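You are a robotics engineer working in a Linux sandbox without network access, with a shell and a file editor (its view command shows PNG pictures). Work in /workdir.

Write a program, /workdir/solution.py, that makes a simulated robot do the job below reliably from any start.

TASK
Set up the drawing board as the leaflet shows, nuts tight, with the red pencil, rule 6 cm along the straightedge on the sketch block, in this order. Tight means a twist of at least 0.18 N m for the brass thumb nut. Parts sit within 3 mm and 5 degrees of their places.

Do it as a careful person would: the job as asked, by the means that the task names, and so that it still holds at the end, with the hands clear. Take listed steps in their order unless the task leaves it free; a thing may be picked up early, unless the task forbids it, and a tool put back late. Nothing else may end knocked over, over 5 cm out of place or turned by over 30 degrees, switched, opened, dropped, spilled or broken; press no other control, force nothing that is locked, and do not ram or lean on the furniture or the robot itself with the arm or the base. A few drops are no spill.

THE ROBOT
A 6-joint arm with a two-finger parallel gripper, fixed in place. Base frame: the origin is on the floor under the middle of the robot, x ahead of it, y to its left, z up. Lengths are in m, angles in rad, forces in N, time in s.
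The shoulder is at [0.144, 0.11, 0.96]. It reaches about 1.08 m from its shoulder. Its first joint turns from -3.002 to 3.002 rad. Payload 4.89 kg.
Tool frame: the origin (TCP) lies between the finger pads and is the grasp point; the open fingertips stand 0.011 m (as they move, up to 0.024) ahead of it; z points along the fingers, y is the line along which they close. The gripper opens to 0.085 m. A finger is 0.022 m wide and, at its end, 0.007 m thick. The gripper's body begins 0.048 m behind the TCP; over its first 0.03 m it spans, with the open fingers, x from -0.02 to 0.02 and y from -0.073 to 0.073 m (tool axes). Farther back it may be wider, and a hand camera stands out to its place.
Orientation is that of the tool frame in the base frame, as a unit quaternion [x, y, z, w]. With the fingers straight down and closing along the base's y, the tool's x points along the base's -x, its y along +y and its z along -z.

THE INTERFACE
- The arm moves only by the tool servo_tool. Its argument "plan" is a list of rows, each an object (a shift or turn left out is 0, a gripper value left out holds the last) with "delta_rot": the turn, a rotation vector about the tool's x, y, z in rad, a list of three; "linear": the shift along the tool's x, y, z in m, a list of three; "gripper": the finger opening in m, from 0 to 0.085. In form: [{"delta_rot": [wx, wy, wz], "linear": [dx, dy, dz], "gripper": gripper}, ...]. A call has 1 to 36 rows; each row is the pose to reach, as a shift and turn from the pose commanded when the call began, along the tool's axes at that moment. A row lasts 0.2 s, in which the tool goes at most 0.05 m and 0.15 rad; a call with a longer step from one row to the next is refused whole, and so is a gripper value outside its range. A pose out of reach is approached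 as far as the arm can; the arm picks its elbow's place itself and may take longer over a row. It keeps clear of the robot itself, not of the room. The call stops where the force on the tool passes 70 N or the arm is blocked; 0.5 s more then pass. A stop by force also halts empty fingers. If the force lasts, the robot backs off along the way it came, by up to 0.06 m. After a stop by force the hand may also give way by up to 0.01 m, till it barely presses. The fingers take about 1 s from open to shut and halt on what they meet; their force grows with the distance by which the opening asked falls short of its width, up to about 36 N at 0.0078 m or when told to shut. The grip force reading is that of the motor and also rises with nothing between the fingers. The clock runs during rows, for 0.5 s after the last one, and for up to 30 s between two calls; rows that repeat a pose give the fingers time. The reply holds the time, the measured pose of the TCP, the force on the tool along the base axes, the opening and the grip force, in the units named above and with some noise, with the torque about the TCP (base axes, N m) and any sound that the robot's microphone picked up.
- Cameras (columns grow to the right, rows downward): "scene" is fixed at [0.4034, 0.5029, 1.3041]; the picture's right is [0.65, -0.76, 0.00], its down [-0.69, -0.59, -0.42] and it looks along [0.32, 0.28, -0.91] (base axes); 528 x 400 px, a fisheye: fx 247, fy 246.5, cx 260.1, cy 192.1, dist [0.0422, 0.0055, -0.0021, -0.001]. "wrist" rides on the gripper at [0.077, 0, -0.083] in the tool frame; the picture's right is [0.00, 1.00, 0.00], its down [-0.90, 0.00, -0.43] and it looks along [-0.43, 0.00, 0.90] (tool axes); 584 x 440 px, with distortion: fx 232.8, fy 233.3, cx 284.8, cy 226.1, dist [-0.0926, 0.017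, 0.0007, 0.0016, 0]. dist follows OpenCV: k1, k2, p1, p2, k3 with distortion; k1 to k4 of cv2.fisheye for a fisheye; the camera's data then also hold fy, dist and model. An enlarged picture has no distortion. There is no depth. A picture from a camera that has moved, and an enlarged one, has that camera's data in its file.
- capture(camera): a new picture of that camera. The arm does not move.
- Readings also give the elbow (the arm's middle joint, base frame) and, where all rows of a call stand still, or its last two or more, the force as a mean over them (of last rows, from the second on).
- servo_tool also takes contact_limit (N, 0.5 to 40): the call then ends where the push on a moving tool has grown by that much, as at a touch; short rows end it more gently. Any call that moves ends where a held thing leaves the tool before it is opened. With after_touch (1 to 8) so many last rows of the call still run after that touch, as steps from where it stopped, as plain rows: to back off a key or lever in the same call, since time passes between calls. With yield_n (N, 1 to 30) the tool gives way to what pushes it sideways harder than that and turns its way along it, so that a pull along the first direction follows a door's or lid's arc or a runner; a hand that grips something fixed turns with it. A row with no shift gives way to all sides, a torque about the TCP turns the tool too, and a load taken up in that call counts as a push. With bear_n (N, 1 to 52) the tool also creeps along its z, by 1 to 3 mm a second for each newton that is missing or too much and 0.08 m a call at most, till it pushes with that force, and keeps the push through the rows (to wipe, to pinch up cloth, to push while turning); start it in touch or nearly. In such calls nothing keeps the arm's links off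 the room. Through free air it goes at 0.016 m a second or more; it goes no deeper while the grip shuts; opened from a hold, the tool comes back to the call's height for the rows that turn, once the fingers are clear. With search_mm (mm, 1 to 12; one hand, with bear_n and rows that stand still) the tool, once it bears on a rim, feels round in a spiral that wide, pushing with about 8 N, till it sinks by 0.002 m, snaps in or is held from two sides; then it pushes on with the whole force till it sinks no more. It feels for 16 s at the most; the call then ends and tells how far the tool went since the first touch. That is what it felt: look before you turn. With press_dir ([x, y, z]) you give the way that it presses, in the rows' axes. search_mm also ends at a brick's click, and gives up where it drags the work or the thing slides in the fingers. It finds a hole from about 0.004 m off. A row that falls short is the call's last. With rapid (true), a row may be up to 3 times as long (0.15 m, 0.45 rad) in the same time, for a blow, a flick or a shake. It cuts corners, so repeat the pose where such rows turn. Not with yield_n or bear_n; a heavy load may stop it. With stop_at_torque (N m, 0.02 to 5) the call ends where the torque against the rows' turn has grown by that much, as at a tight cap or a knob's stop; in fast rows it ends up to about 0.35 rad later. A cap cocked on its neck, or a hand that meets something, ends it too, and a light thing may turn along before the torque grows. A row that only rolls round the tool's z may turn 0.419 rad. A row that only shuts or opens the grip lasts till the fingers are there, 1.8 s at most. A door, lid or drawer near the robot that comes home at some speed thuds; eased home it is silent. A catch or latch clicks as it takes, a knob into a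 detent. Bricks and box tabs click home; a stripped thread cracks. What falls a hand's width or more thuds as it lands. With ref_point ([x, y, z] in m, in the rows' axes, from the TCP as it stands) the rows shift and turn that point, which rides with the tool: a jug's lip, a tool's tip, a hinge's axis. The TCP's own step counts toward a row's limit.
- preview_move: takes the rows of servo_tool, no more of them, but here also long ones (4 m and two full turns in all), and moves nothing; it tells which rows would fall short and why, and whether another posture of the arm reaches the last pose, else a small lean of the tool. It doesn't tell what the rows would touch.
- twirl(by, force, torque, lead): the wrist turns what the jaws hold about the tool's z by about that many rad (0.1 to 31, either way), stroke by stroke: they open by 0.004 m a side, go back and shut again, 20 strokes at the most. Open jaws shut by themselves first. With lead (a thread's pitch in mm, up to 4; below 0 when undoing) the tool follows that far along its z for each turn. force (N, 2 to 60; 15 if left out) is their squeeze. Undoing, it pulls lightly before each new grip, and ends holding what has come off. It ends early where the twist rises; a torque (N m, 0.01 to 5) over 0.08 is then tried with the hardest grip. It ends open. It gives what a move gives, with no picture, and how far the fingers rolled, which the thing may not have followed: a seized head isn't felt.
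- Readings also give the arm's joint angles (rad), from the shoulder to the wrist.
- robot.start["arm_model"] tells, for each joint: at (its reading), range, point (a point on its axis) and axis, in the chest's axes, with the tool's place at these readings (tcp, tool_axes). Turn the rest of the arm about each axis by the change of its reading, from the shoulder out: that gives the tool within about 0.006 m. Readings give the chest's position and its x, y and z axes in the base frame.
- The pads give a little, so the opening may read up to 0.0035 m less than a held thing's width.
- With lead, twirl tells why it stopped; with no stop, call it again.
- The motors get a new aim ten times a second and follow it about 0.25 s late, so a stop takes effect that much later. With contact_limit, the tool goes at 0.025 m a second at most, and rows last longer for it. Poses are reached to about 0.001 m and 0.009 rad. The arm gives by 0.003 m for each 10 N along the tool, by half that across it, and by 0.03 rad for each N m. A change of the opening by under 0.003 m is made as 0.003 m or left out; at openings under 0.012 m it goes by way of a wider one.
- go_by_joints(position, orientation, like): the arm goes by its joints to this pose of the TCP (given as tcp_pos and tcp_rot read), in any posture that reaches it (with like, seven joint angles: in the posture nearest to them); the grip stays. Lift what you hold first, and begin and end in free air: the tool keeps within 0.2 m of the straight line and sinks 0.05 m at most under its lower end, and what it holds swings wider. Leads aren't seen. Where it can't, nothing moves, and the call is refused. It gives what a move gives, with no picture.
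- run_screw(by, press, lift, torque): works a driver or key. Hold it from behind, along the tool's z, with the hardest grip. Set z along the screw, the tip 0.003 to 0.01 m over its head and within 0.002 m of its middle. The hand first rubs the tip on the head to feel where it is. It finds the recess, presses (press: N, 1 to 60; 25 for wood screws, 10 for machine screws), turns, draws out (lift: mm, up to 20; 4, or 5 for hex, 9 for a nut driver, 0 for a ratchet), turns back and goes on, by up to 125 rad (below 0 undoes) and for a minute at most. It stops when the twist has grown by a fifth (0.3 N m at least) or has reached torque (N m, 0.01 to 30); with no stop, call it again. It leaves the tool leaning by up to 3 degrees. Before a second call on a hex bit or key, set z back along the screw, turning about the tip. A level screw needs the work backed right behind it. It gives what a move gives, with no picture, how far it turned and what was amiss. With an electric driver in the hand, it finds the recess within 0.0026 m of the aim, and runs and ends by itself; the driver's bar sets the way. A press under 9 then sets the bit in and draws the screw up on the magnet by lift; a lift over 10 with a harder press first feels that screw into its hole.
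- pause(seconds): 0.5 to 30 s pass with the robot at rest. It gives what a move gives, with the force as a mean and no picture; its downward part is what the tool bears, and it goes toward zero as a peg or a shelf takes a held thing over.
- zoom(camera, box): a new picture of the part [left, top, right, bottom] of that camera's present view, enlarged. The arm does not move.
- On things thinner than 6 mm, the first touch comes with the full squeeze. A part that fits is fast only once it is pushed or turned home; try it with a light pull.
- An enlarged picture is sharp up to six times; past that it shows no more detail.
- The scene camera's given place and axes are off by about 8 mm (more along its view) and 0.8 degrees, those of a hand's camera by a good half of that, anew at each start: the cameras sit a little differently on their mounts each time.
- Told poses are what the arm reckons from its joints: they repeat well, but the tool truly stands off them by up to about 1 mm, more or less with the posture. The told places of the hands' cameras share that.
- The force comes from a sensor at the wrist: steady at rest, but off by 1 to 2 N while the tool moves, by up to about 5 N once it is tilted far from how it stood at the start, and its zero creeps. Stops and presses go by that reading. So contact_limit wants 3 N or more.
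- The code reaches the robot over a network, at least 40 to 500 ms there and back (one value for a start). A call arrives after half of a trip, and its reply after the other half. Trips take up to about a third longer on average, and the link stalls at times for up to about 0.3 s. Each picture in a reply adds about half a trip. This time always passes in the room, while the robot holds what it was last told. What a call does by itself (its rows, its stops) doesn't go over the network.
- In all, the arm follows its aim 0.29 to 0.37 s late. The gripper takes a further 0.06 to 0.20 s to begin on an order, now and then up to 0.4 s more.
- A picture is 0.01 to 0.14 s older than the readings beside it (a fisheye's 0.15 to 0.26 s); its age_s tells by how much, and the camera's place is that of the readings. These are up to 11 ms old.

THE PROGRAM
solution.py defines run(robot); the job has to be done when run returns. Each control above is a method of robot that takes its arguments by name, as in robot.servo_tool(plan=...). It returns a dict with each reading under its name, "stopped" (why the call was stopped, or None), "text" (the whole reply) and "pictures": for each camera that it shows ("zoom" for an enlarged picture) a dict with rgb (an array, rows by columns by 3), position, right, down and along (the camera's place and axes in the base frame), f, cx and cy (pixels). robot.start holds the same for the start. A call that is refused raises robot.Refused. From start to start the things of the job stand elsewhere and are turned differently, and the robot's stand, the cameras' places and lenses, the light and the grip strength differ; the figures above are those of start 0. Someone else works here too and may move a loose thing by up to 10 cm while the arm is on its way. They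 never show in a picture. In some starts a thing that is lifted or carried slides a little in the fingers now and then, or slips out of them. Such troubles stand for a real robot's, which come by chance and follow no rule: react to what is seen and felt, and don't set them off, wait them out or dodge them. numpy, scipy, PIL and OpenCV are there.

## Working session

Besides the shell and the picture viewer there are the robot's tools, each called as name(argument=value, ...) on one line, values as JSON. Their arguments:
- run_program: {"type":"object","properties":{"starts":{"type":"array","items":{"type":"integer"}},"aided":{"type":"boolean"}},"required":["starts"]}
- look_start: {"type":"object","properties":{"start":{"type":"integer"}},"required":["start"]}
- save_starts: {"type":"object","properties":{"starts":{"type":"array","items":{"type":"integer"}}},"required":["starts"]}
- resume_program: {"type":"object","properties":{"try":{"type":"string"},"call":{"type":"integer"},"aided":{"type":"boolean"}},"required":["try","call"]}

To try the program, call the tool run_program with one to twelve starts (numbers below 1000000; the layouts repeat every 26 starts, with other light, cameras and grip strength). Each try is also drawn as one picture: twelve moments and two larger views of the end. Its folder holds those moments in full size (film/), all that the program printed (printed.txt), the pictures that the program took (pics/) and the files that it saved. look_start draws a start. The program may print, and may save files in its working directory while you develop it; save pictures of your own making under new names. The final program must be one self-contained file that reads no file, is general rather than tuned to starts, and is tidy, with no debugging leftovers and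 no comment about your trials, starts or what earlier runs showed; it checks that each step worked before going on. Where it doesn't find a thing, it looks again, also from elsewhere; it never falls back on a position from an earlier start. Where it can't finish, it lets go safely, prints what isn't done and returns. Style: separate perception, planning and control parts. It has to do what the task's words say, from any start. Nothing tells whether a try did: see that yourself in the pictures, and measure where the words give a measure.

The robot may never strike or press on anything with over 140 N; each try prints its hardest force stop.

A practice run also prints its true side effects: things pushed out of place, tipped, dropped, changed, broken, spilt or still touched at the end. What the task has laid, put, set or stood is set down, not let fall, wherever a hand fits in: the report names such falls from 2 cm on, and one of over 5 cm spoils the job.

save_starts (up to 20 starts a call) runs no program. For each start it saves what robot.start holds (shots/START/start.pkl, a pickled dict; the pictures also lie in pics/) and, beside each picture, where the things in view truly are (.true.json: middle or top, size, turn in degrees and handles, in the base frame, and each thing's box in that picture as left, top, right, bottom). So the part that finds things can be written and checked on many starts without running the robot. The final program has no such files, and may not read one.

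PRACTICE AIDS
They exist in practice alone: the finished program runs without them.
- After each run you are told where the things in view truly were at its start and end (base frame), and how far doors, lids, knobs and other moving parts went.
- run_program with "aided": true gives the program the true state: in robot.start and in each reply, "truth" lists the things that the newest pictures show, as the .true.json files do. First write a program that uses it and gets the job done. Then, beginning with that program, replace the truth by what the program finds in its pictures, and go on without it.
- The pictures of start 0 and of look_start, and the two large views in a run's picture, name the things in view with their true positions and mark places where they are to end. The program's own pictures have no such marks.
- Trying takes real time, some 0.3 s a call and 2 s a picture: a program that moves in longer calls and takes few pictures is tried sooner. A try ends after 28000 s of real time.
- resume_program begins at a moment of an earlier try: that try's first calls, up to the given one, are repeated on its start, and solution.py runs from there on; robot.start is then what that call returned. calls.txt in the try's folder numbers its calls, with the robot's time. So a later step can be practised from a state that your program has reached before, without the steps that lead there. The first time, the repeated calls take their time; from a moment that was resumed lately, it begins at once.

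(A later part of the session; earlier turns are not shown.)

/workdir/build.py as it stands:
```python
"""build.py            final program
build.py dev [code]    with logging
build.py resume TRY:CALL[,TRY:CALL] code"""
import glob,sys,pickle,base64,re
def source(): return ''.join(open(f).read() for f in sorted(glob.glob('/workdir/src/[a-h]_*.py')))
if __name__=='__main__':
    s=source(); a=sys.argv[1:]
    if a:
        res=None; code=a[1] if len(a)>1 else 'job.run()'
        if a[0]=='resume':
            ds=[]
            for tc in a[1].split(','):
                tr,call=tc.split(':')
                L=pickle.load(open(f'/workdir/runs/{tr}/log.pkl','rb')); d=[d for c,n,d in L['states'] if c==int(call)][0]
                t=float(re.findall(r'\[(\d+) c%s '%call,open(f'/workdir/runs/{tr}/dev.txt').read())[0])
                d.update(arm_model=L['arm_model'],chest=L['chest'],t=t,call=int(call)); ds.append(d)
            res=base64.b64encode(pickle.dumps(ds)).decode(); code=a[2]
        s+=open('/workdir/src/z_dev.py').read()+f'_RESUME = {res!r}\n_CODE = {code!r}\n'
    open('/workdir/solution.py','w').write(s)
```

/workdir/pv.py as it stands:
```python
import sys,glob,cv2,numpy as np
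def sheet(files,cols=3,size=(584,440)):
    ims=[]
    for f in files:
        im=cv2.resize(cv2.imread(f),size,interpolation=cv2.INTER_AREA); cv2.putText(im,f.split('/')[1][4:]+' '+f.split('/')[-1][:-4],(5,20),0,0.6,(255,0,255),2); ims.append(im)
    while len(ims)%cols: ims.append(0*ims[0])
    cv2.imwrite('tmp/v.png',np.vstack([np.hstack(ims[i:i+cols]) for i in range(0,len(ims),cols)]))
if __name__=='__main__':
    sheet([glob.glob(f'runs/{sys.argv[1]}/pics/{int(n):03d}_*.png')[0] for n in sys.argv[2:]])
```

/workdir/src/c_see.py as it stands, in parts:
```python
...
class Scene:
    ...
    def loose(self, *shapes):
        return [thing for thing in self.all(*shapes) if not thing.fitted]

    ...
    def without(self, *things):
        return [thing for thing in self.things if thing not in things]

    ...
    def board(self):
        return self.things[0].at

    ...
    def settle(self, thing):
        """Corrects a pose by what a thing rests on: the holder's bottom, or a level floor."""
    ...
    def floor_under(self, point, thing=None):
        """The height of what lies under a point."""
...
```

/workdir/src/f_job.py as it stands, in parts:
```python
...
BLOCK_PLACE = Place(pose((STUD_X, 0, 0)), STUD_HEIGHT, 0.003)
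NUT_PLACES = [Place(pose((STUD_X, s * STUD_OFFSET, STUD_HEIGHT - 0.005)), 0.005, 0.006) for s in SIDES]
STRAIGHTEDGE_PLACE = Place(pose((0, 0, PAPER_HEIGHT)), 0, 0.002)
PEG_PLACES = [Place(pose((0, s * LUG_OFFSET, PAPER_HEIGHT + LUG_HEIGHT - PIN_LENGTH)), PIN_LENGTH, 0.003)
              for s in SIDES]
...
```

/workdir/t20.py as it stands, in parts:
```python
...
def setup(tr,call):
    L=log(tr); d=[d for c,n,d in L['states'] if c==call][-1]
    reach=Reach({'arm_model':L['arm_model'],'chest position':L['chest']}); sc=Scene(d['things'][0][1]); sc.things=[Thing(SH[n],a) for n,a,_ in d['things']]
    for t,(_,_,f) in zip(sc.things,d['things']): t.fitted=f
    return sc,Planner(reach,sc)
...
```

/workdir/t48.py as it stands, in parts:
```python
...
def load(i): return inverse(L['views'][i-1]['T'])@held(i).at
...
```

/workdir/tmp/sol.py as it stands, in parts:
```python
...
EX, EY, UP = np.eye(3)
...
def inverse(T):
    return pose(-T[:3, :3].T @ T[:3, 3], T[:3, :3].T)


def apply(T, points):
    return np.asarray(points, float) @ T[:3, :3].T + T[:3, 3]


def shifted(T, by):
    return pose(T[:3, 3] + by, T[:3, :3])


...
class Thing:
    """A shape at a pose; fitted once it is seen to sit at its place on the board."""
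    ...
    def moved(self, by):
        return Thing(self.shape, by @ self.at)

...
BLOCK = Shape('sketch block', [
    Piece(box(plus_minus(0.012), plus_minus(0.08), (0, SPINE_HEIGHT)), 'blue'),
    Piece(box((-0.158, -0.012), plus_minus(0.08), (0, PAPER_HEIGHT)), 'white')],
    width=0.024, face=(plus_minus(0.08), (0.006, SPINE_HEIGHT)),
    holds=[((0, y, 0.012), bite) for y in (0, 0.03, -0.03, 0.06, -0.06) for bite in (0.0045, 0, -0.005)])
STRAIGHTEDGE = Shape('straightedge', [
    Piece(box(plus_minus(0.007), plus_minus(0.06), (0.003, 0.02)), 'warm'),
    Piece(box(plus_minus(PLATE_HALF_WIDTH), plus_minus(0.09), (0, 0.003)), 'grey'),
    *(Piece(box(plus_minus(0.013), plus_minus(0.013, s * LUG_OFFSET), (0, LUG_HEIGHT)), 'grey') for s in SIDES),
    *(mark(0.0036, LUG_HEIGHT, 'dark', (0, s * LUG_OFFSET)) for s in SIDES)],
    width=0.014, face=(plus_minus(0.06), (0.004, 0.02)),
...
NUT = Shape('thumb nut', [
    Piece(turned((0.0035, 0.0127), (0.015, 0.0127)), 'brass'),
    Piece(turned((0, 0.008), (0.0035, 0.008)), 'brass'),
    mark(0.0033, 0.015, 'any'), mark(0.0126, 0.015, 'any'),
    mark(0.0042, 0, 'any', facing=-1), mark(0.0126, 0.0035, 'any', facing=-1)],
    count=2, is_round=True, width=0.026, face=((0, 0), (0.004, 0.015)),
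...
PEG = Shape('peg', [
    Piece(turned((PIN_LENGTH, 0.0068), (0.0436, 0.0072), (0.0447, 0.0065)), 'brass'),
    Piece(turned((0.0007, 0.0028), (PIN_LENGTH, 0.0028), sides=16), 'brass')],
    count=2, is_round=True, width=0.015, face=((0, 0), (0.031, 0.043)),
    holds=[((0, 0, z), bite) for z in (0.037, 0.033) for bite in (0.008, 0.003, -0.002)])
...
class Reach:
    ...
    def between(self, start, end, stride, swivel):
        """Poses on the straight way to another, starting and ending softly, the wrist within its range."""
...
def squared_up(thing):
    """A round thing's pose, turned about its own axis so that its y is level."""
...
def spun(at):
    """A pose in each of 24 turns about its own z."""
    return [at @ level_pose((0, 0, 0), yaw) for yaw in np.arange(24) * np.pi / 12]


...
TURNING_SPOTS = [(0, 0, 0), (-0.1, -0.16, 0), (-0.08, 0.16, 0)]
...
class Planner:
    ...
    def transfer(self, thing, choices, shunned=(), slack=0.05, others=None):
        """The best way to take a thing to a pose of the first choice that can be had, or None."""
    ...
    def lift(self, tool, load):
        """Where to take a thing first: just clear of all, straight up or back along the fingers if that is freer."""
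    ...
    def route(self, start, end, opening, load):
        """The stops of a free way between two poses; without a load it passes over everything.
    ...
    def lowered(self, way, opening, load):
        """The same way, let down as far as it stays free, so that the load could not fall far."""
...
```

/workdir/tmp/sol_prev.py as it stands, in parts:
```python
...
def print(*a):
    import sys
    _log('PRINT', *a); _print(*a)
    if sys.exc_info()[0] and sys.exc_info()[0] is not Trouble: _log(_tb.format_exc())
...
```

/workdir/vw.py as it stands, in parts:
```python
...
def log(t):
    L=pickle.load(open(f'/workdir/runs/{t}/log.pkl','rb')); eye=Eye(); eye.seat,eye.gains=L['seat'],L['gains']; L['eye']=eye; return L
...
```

View /workdir/tmp/v.png

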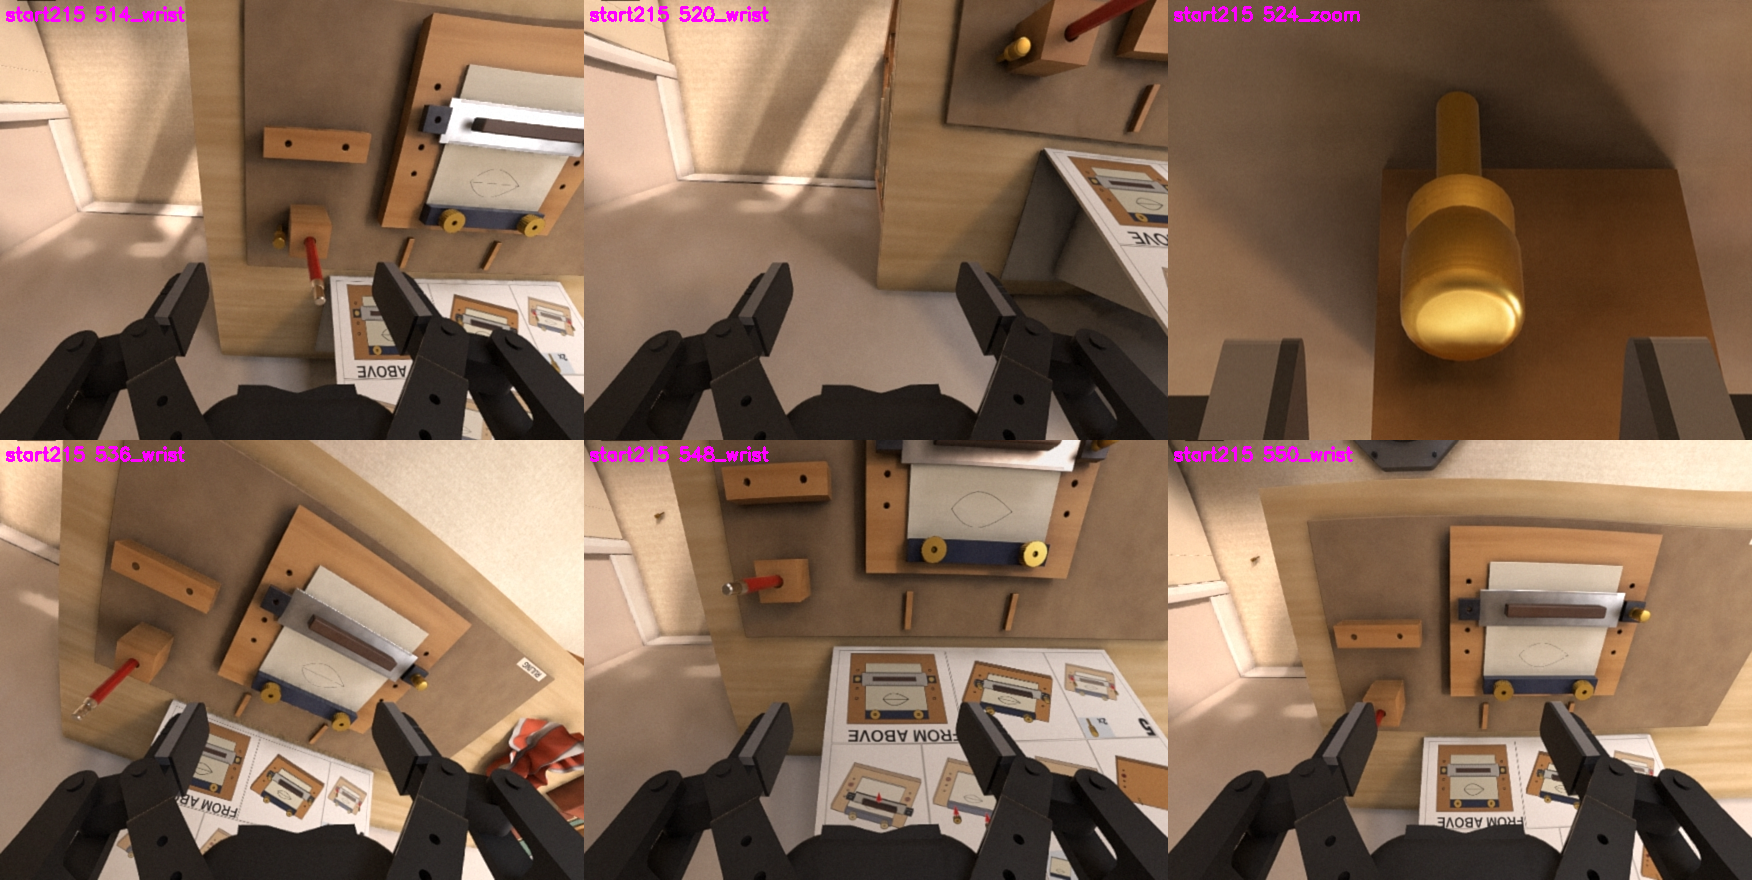

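```bash
cd /workdir && cat > t54.py <<'EOF'
from t20 import *
import glob
from multiprocessing import Pool
def profile(sc,pl,th,p,place):
    at=squared_up(th); tool=at@p.grasp; load=Thing(th.shape,inverse(tool)@at); keep=sc.things; sc.things=sc.without(th); t0=time.time()
    up=pl.lift(tool,load); end=shifted(p.goal,UP*(place.entry+0.016))@p.grasp; w=th.shape.width
    stops=pl.route(up,end,w,load); way=[T for a,b in zip((up,*stops),stops) for T in pl.reach.between(a,b,0.013,0.08)]
    way=pl.lowered(way,w,load); dt=time.time()-t0; H=[]
    for T in way:
        c=load.moved(T).corners; low=c[c[:,2].argmin()]; H.append(low[2]-sc.floor_under(low))
    sc.things=keep; H=np.array(H)*1000
    return len(H),H.max(),H.mean(),dt
def one(tr):
    L=log(tr); c=L['states'][0][0]; sc,pl=setup(tr,c); out=[]
    for shape,places in ((BLOCK,[BLOCK_PLACE]),(NUT,NUT_PLACES),(STRAIGHTEDGE,[STRAIGHTEDGE_PLACE]),(PEG,PEG_PLACES)):
        for place in places:
            goal=sc.board@place.at
            if not sc.loose(shape): continue
            th=min(sc.loose(shape),key=lambda t:np.linalg.norm(t.middle-goal[:3,3])); sc.settle(th)
            if shape.is_round:
                p=pl.transfer(th,[spun(goal)])
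                if p:
                    rs=[]
                    for spots in SETS:
                        sol.TURNING_SPOTS[:]=spots; rs.append(profile(sc,pl,th,p,place))
                    out.append((tr,shape.name[-3:],(apply(inverse(sc.board),th.middle)[:2]*1000).round(),rs))
            th.at=goal; th.fitted=True
    return out
base=list(sol.TURNING_SPOTS)
SETS=[base,base+[(0.06,-0.29,0),(0.2,-0.13,0),(0.04,-0.15,0)]]
if __name__=='__main__':
    seen={}
    for d in sorted(glob.glob('runs/028*')+glob.glob('runs/03[13]*')):
        if not d.endswith('start82'): seen[int(d.split('start')[1])%26]=d[5:]
    R=[]
    with Pool(2) as P:
        for out in P.imap(one,[seen[k] for k in sorted(seen)]):
            for tr,n,xy,rs in out:
                R.append(rs)
                if rs[0][1]>65 or abs(rs[0][2]-rs[-1][2])>1: print(tr,n,xy,' | '.join('n%d max %.0f mean %.0f %.1fs'%r for r in rs),flush=True)
    print(len(R),np.array(R).mean(0))
EOF
timeout 570 python3 t54.py
```

```text
033_start52 nut [  80. -275.] n53 max 87 mean 36 0.3s | n53 max 87 mean 36 0.3s
028_start79 peg [ 200. -277.] n64 max 154 mean 62 1.3s | n50 max 39 mean 22 0.4s
031_start80 nut [ 180. -252.] n73 max 131 mean 64 0.8s | n67 max 90 mean 51 0.8s
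031_start83 peg [ 181. -167.] n35 max 71 mean 37 0.2s | n35 max 71 mean 37 0.2s
031_start85 peg [ 146. -253.] n45 max 69 mean 38 0.2s | n45 max 69 mean 38 0.2s
031_start86 nut [  55. -296.] n40 max 90 mean 46 0.2s | n40 max 90 mean 46 0.2s
028_start61 peg [ 197. -290.] n80 max 125 mean 39 1.0s | n55 max 37 mean 20 0.3s
031_start89 peg [ 195. -244.] n58 max 67 mean 31 0.3s | n58 max 67 mean 31 0.3s
031_start89 peg [ 206. -284.] n65 max 160 mean 60 1.2s | n49 max 37 mean 21 0.3s
033_start91 peg [ 229. -247.] n74 max 66 mean 25 0.5s | n58 max 50 mean 24 0.4s
033_start92 nut [ 196. -227.] n62 max 87 mean 55 0.3s | n62 max 87 mean 55 0.3s
033_start92 nut [ 205. -275.] n48 max 118 mean 50 0.4s | n43 max 59 mean 39 0.3s
033_start93 peg [ 181. -253.] n112 max 127 mean 40 1.0s | n46 max 52 mean 25 0.3s
028_start43 nut [ 140. -272.] n93 max 63 mean 28 0.4s | n73 max 54 mean 39 0.3s
031_start70 nut [ 178. -296.] n66 max 138 mean 63 0.5s | n66 max 63 mean 40 0.4s
033_start45 nut [ 228. -304.] n59 max 153 mean 74 1.1s | n74 max 88 mean 50 0.8s
033_start49 peg [ 143. -161.] n30 max 67 mean 36 0.2s | n30 max 67 mean 36 0.2s
033_start50 peg [ 209. -220.] n47 max 111 mean 50 0.4s | n63 max 55 mean 21 0.5s
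033_start51 nut [  77. -292.] n51 max 65 mean 34 0.2s | n51 max 65 mean 34 0.3s
100 [[47.59   56.7778 28.6023  0.2206]
 [46.06   49.5548 26.5846  0.1738]]
```

```bash
cd /workdir && python3 pv.py 034_start219 389 390 391 396 400 422 457 474 476
```

```text
(no output)
```

View /workdir/tmp/v.png

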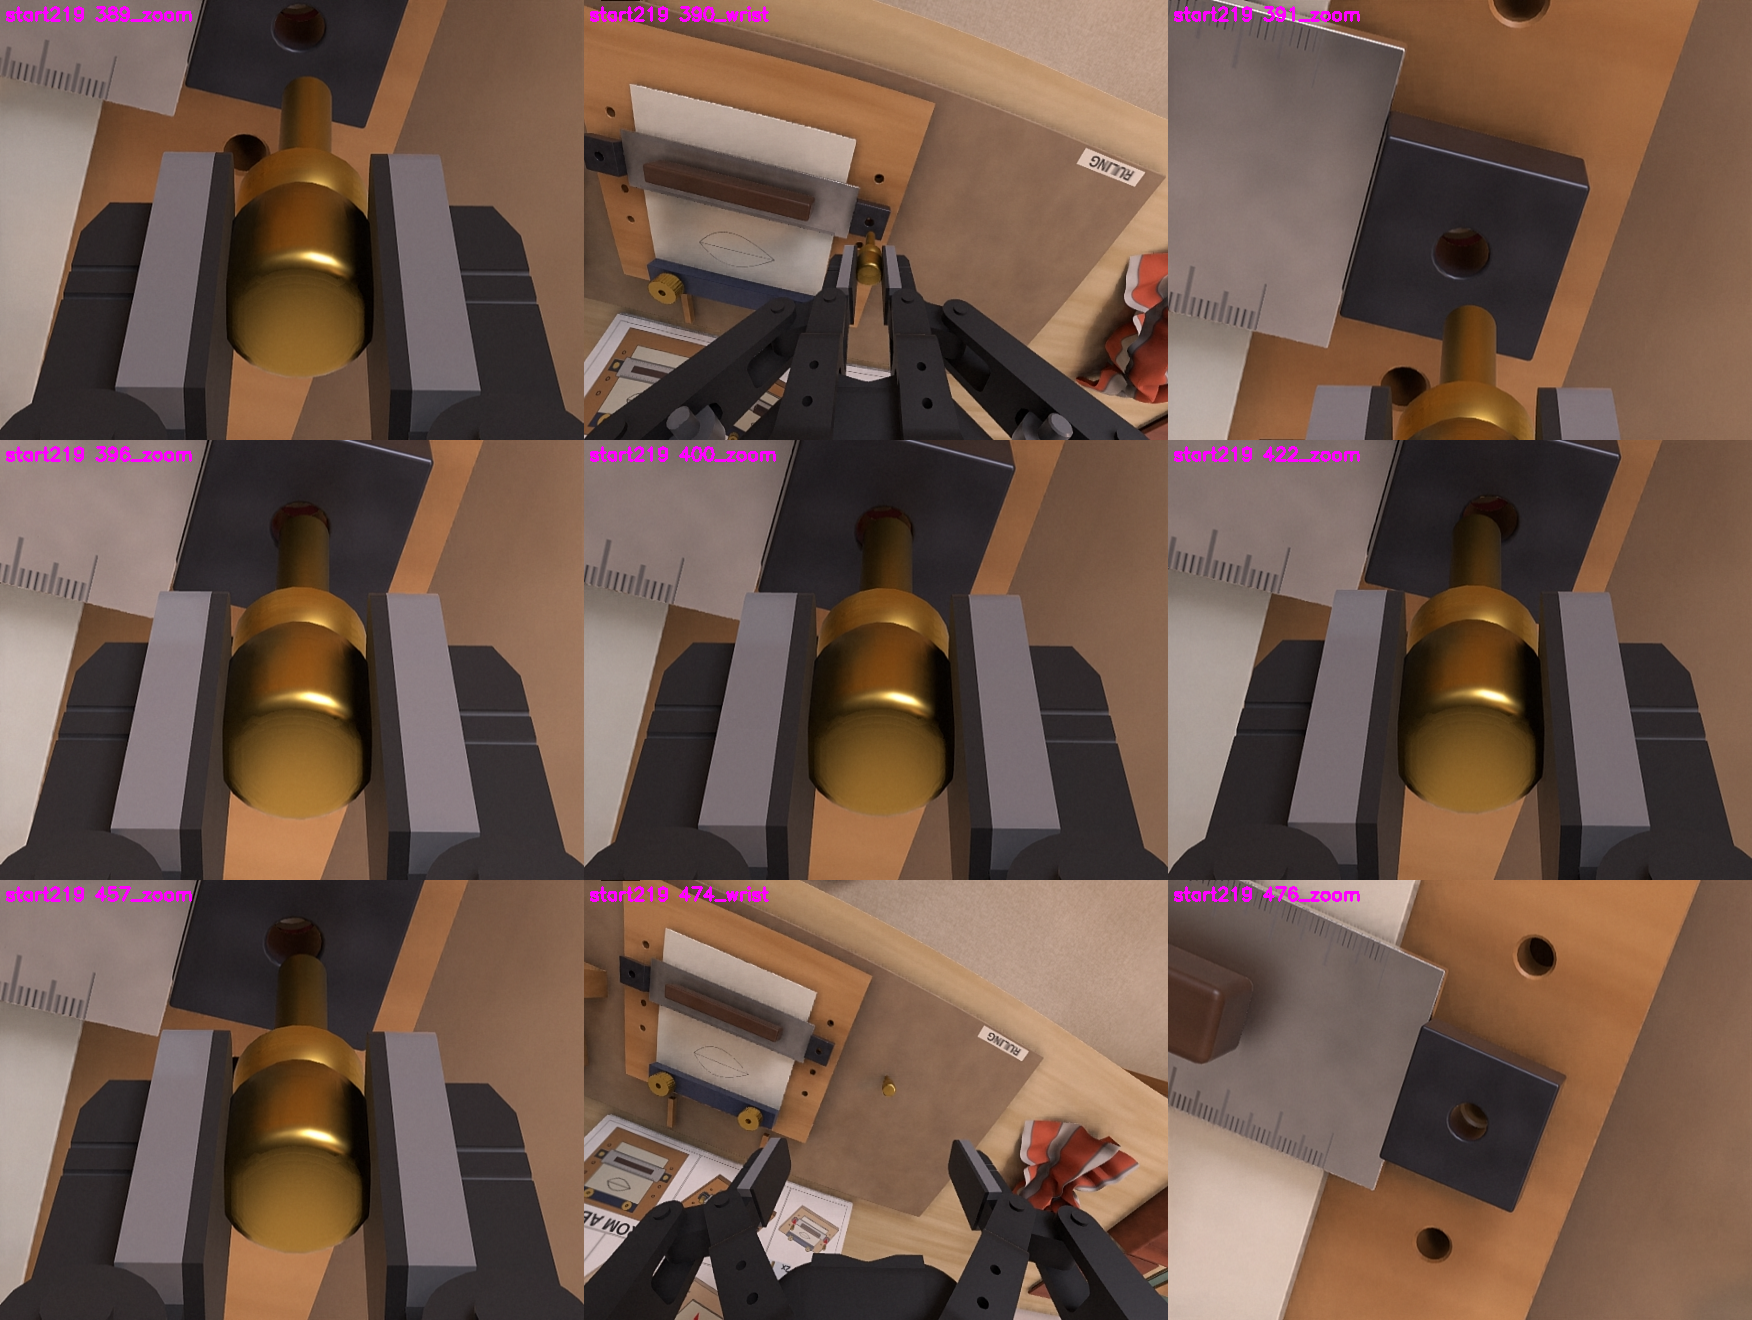

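```bash
cd /workdir && cp solution.py /tmp/sol_before.py && python3 build.py && cmp solution.py /tmp/sol_before.py && echo same && python3 -m py_compile solution.py && wc -l solution.py && grep -n "open(\|pickle\|truth\|imwrite\|np.load\|np.save" solution.py; ls; ls -d */ | head -50
```

```text
same
1893 solution.py
__pycache__
ana.py
ana1.py
ana2.py
ana3.py
build.py
devlib.py
e1.py
e2.py
e3.py
e4.py
e5.py
e6.py
ed.py
exp.py
keep
lg.sh
mont.py
off.py
pics
pv.py
runs
shots
showlog.py
solution.py
src
st.py
start0
stats.py
t1.py
t10.py
t11.py
t12.py
t13.py
t14.py
t15.py
t16.py
t17.py
t18.py
t19.py
t2.py
t20.py
t21.py
t21b.py
t22.py
t23.py
t24.py
t25.py
t26.py
t27.py
t28.py
t29.py
t3.py
t30.py
t31.py
t32.py
t33.py
t34.py
t35.py
t36.py
t37.py
t38.py
t39.py
t4.py
t40.py
t41.py
t42.py
t43.py
t44.py
t45.py
t46.py
t47.py
t48.py
t49.py
t5.py
t50.py
t51.py
t52.py
t53.py
t54.py
t6.py
t7.py
t8.py
t9.py
tmp
vw.py
__pycache__/
keep/
pics/
runs/
shots/
src/
start0/
tmp/
```

```bash
cd /workdir && grep -n "#" solution.py | head -120; sed -n 1,40p solution.py
```

```text
18:# ======================================================================================
19:# Geometry
20:# ======================================================================================
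114:# ======================================================================================
115:# Shapes of the kit and of the hand
116:# ======================================================================================
330:# ======================================================================================
331:# Perception
332:# ======================================================================================
919:# ======================================================================================
920:# Planning
921:# ======================================================================================
1273:# ======================================================================================
1274:# Control
1275:# ======================================================================================
1420:# ======================================================================================
1421:# The job
1422:# ======================================================================================
1424:# A part's pose on the board, how far above that it meets what guides it, and how far off it may lie.
1439:# Pairs of torque and squeeze: where the pads slip on a nut, they squeeze harder and ask less, yet more than tight.
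1442:# The line's length, the width of the lead's stroke, and how much farther the hand goes, as the dragged tip lags.
1463:    # ---- Finding things ----
1569:    # ---- Taking and putting ----
1778:    # ---- The steps ----
"""Sets up the drawing board as its leaflet shows and rules a line on the sketch block.

The parts of this file: geometry, perception (pictures to poses), planning (poses to
grasps and paths), control (moves and touches) and the job itself.
Lengths are in m, angles in rad, forces in N. A pose is a 4 x 4 matrix in the base frame.
"""
import collections
import functools
import itertools

import cv2
import numpy as np
from scipy.linalg import block_diag
from scipy.optimize import least_squares
from scipy.spatial import ConvexHull
from scipy.spatial.transform import Rotation

# ======================================================================================
# Geometry
# ======================================================================================

EX, EY, UP = np.eye(3)
FINGERS_DOWN = np.diag([-1.0, 1.0, -1.0])


class Trouble(Exception):
    """A step did not go as planned."""


class Blocked(Trouble):
    """A thing is not to be found or got at, which another try seldom changes."""


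class Impasse(Exception):
    """The job cannot go on."""


def unit(v):
    v = np.asarray(v, float)
    return v / np.maximum(np.linalg.norm(v, axis=-1, keepdims=True), 1e-12)
```

```bash
cd /workdir && ls runs | tail -30; for d in runs/034*; do ls $d | head -30; done | head -60
```

```text
032_start25
032_start65
032_start67
032_start69
032_start87
032_start88
033_start45
033_start46
033_start47
033_start48
033_start49
033_start50
033_start51
033_start52
033_start91
033_start92
033_start93
033_start94
034_start209
034_start210
034_start211
034_start212
034_start213
034_start214
034_start215
034_start216
034_start217
034_start218
034_start219
034_start220
calls.txt
film
film.png
pics
printed.txt
solution.py
calls.txt
film
film.png
pics
printed.txt
solution.py
calls.txt
film
film.png
pics
printed.txt
solution.py
calls.txt
film
film.png
pics
printed.txt
solution.py
calls.txt
film
film.png
pics
printed.txt
solution.py
calls.txt
film
film.png
pics
printed.txt
solution.py
calls.txt
film
film.png
pics
printed.txt
solution.py
calls.txt
film
film.png
pics
printed.txt
solution.py
calls.txt
film
film.png
pics
printed.txt
solution.py
calls.txt
film
film.png
pics
printed.txt
solution.py
```

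```bash
cd /workdir && for d in runs/034*; do echo "== $d $(cmp -s $d/solution.py solution.py && echo same-file)"; cat $d/printed.txt | cut -c1-220; tail -1 $d/calls.txt | cut -c1-120; done
```

```text
== runs/034_start209 same-file
The line measures 6.1 cm.
The board is set up and the line is ruled.
556 1244.6 s servo_tool
== runs/034_start210 same-file
The line measures 6.3 cm.
The board is set up and the line is ruled.
582 1063.3 s servo_tool
== runs/034_start211 same-file
The line measures 6.2 cm.
The board is set up and the line is ruled.
568 1196.3 s servo_tool
== runs/034_start212 same-file
The line measures 6.2 cm.
The board is set up and the line is ruled.
546 1151.5 s servo_tool
== runs/034_start213 same-file
The line measures 6.2 cm.
The board is set up and the line is ruled.
553 984.6 s servo_tool
== runs/034_start214 same-file
Mishap: the thumb nut left the fingers.
The line measures 6.2 cm.
The board is set up and the line is ruled.
590 1213.2 s servo_tool
== runs/034_start215 same-file
Mishap: the sketch block left the fingers.
Mishap: the straightedge left the fingers.
Mishap: the peg left the fingers.
Mishap: no peg is to be seen.
Mishap: no peg is to be seen.
Mishap: no peg is to be seen.
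Stopped: no peg is to be seen. Not done: the second peg through its lug; the ruled line; the pencil back in its holder; the hand clear.
620 1243.5 s servo_tool
== runs/034_start216 same-file
The line measures 6.3 cm.
The board is set up and the line is ruled.
554 1327.5 s servo_tool
== runs/034_start217 same-file
The line measures 6.3 cm.
The board is set up and the line is ruled.
586 1366.5 s servo_tool
== runs/034_start218 same-file
The line measures 6.2 cm.
The board is set up and the line is ruled.
560 1012.8 s servo_tool
== runs/034_start219 same-file
Mishap: the peg does not go home.
The line measures 6.3 cm.
The board is set up and the line is ruled.
671 1346.1 s servo_tool
== runs/034_start220 same-file
The line measures 6.2 cm.
The board is set up and the line is ruled.
549 1091.1 s servo_tool
```

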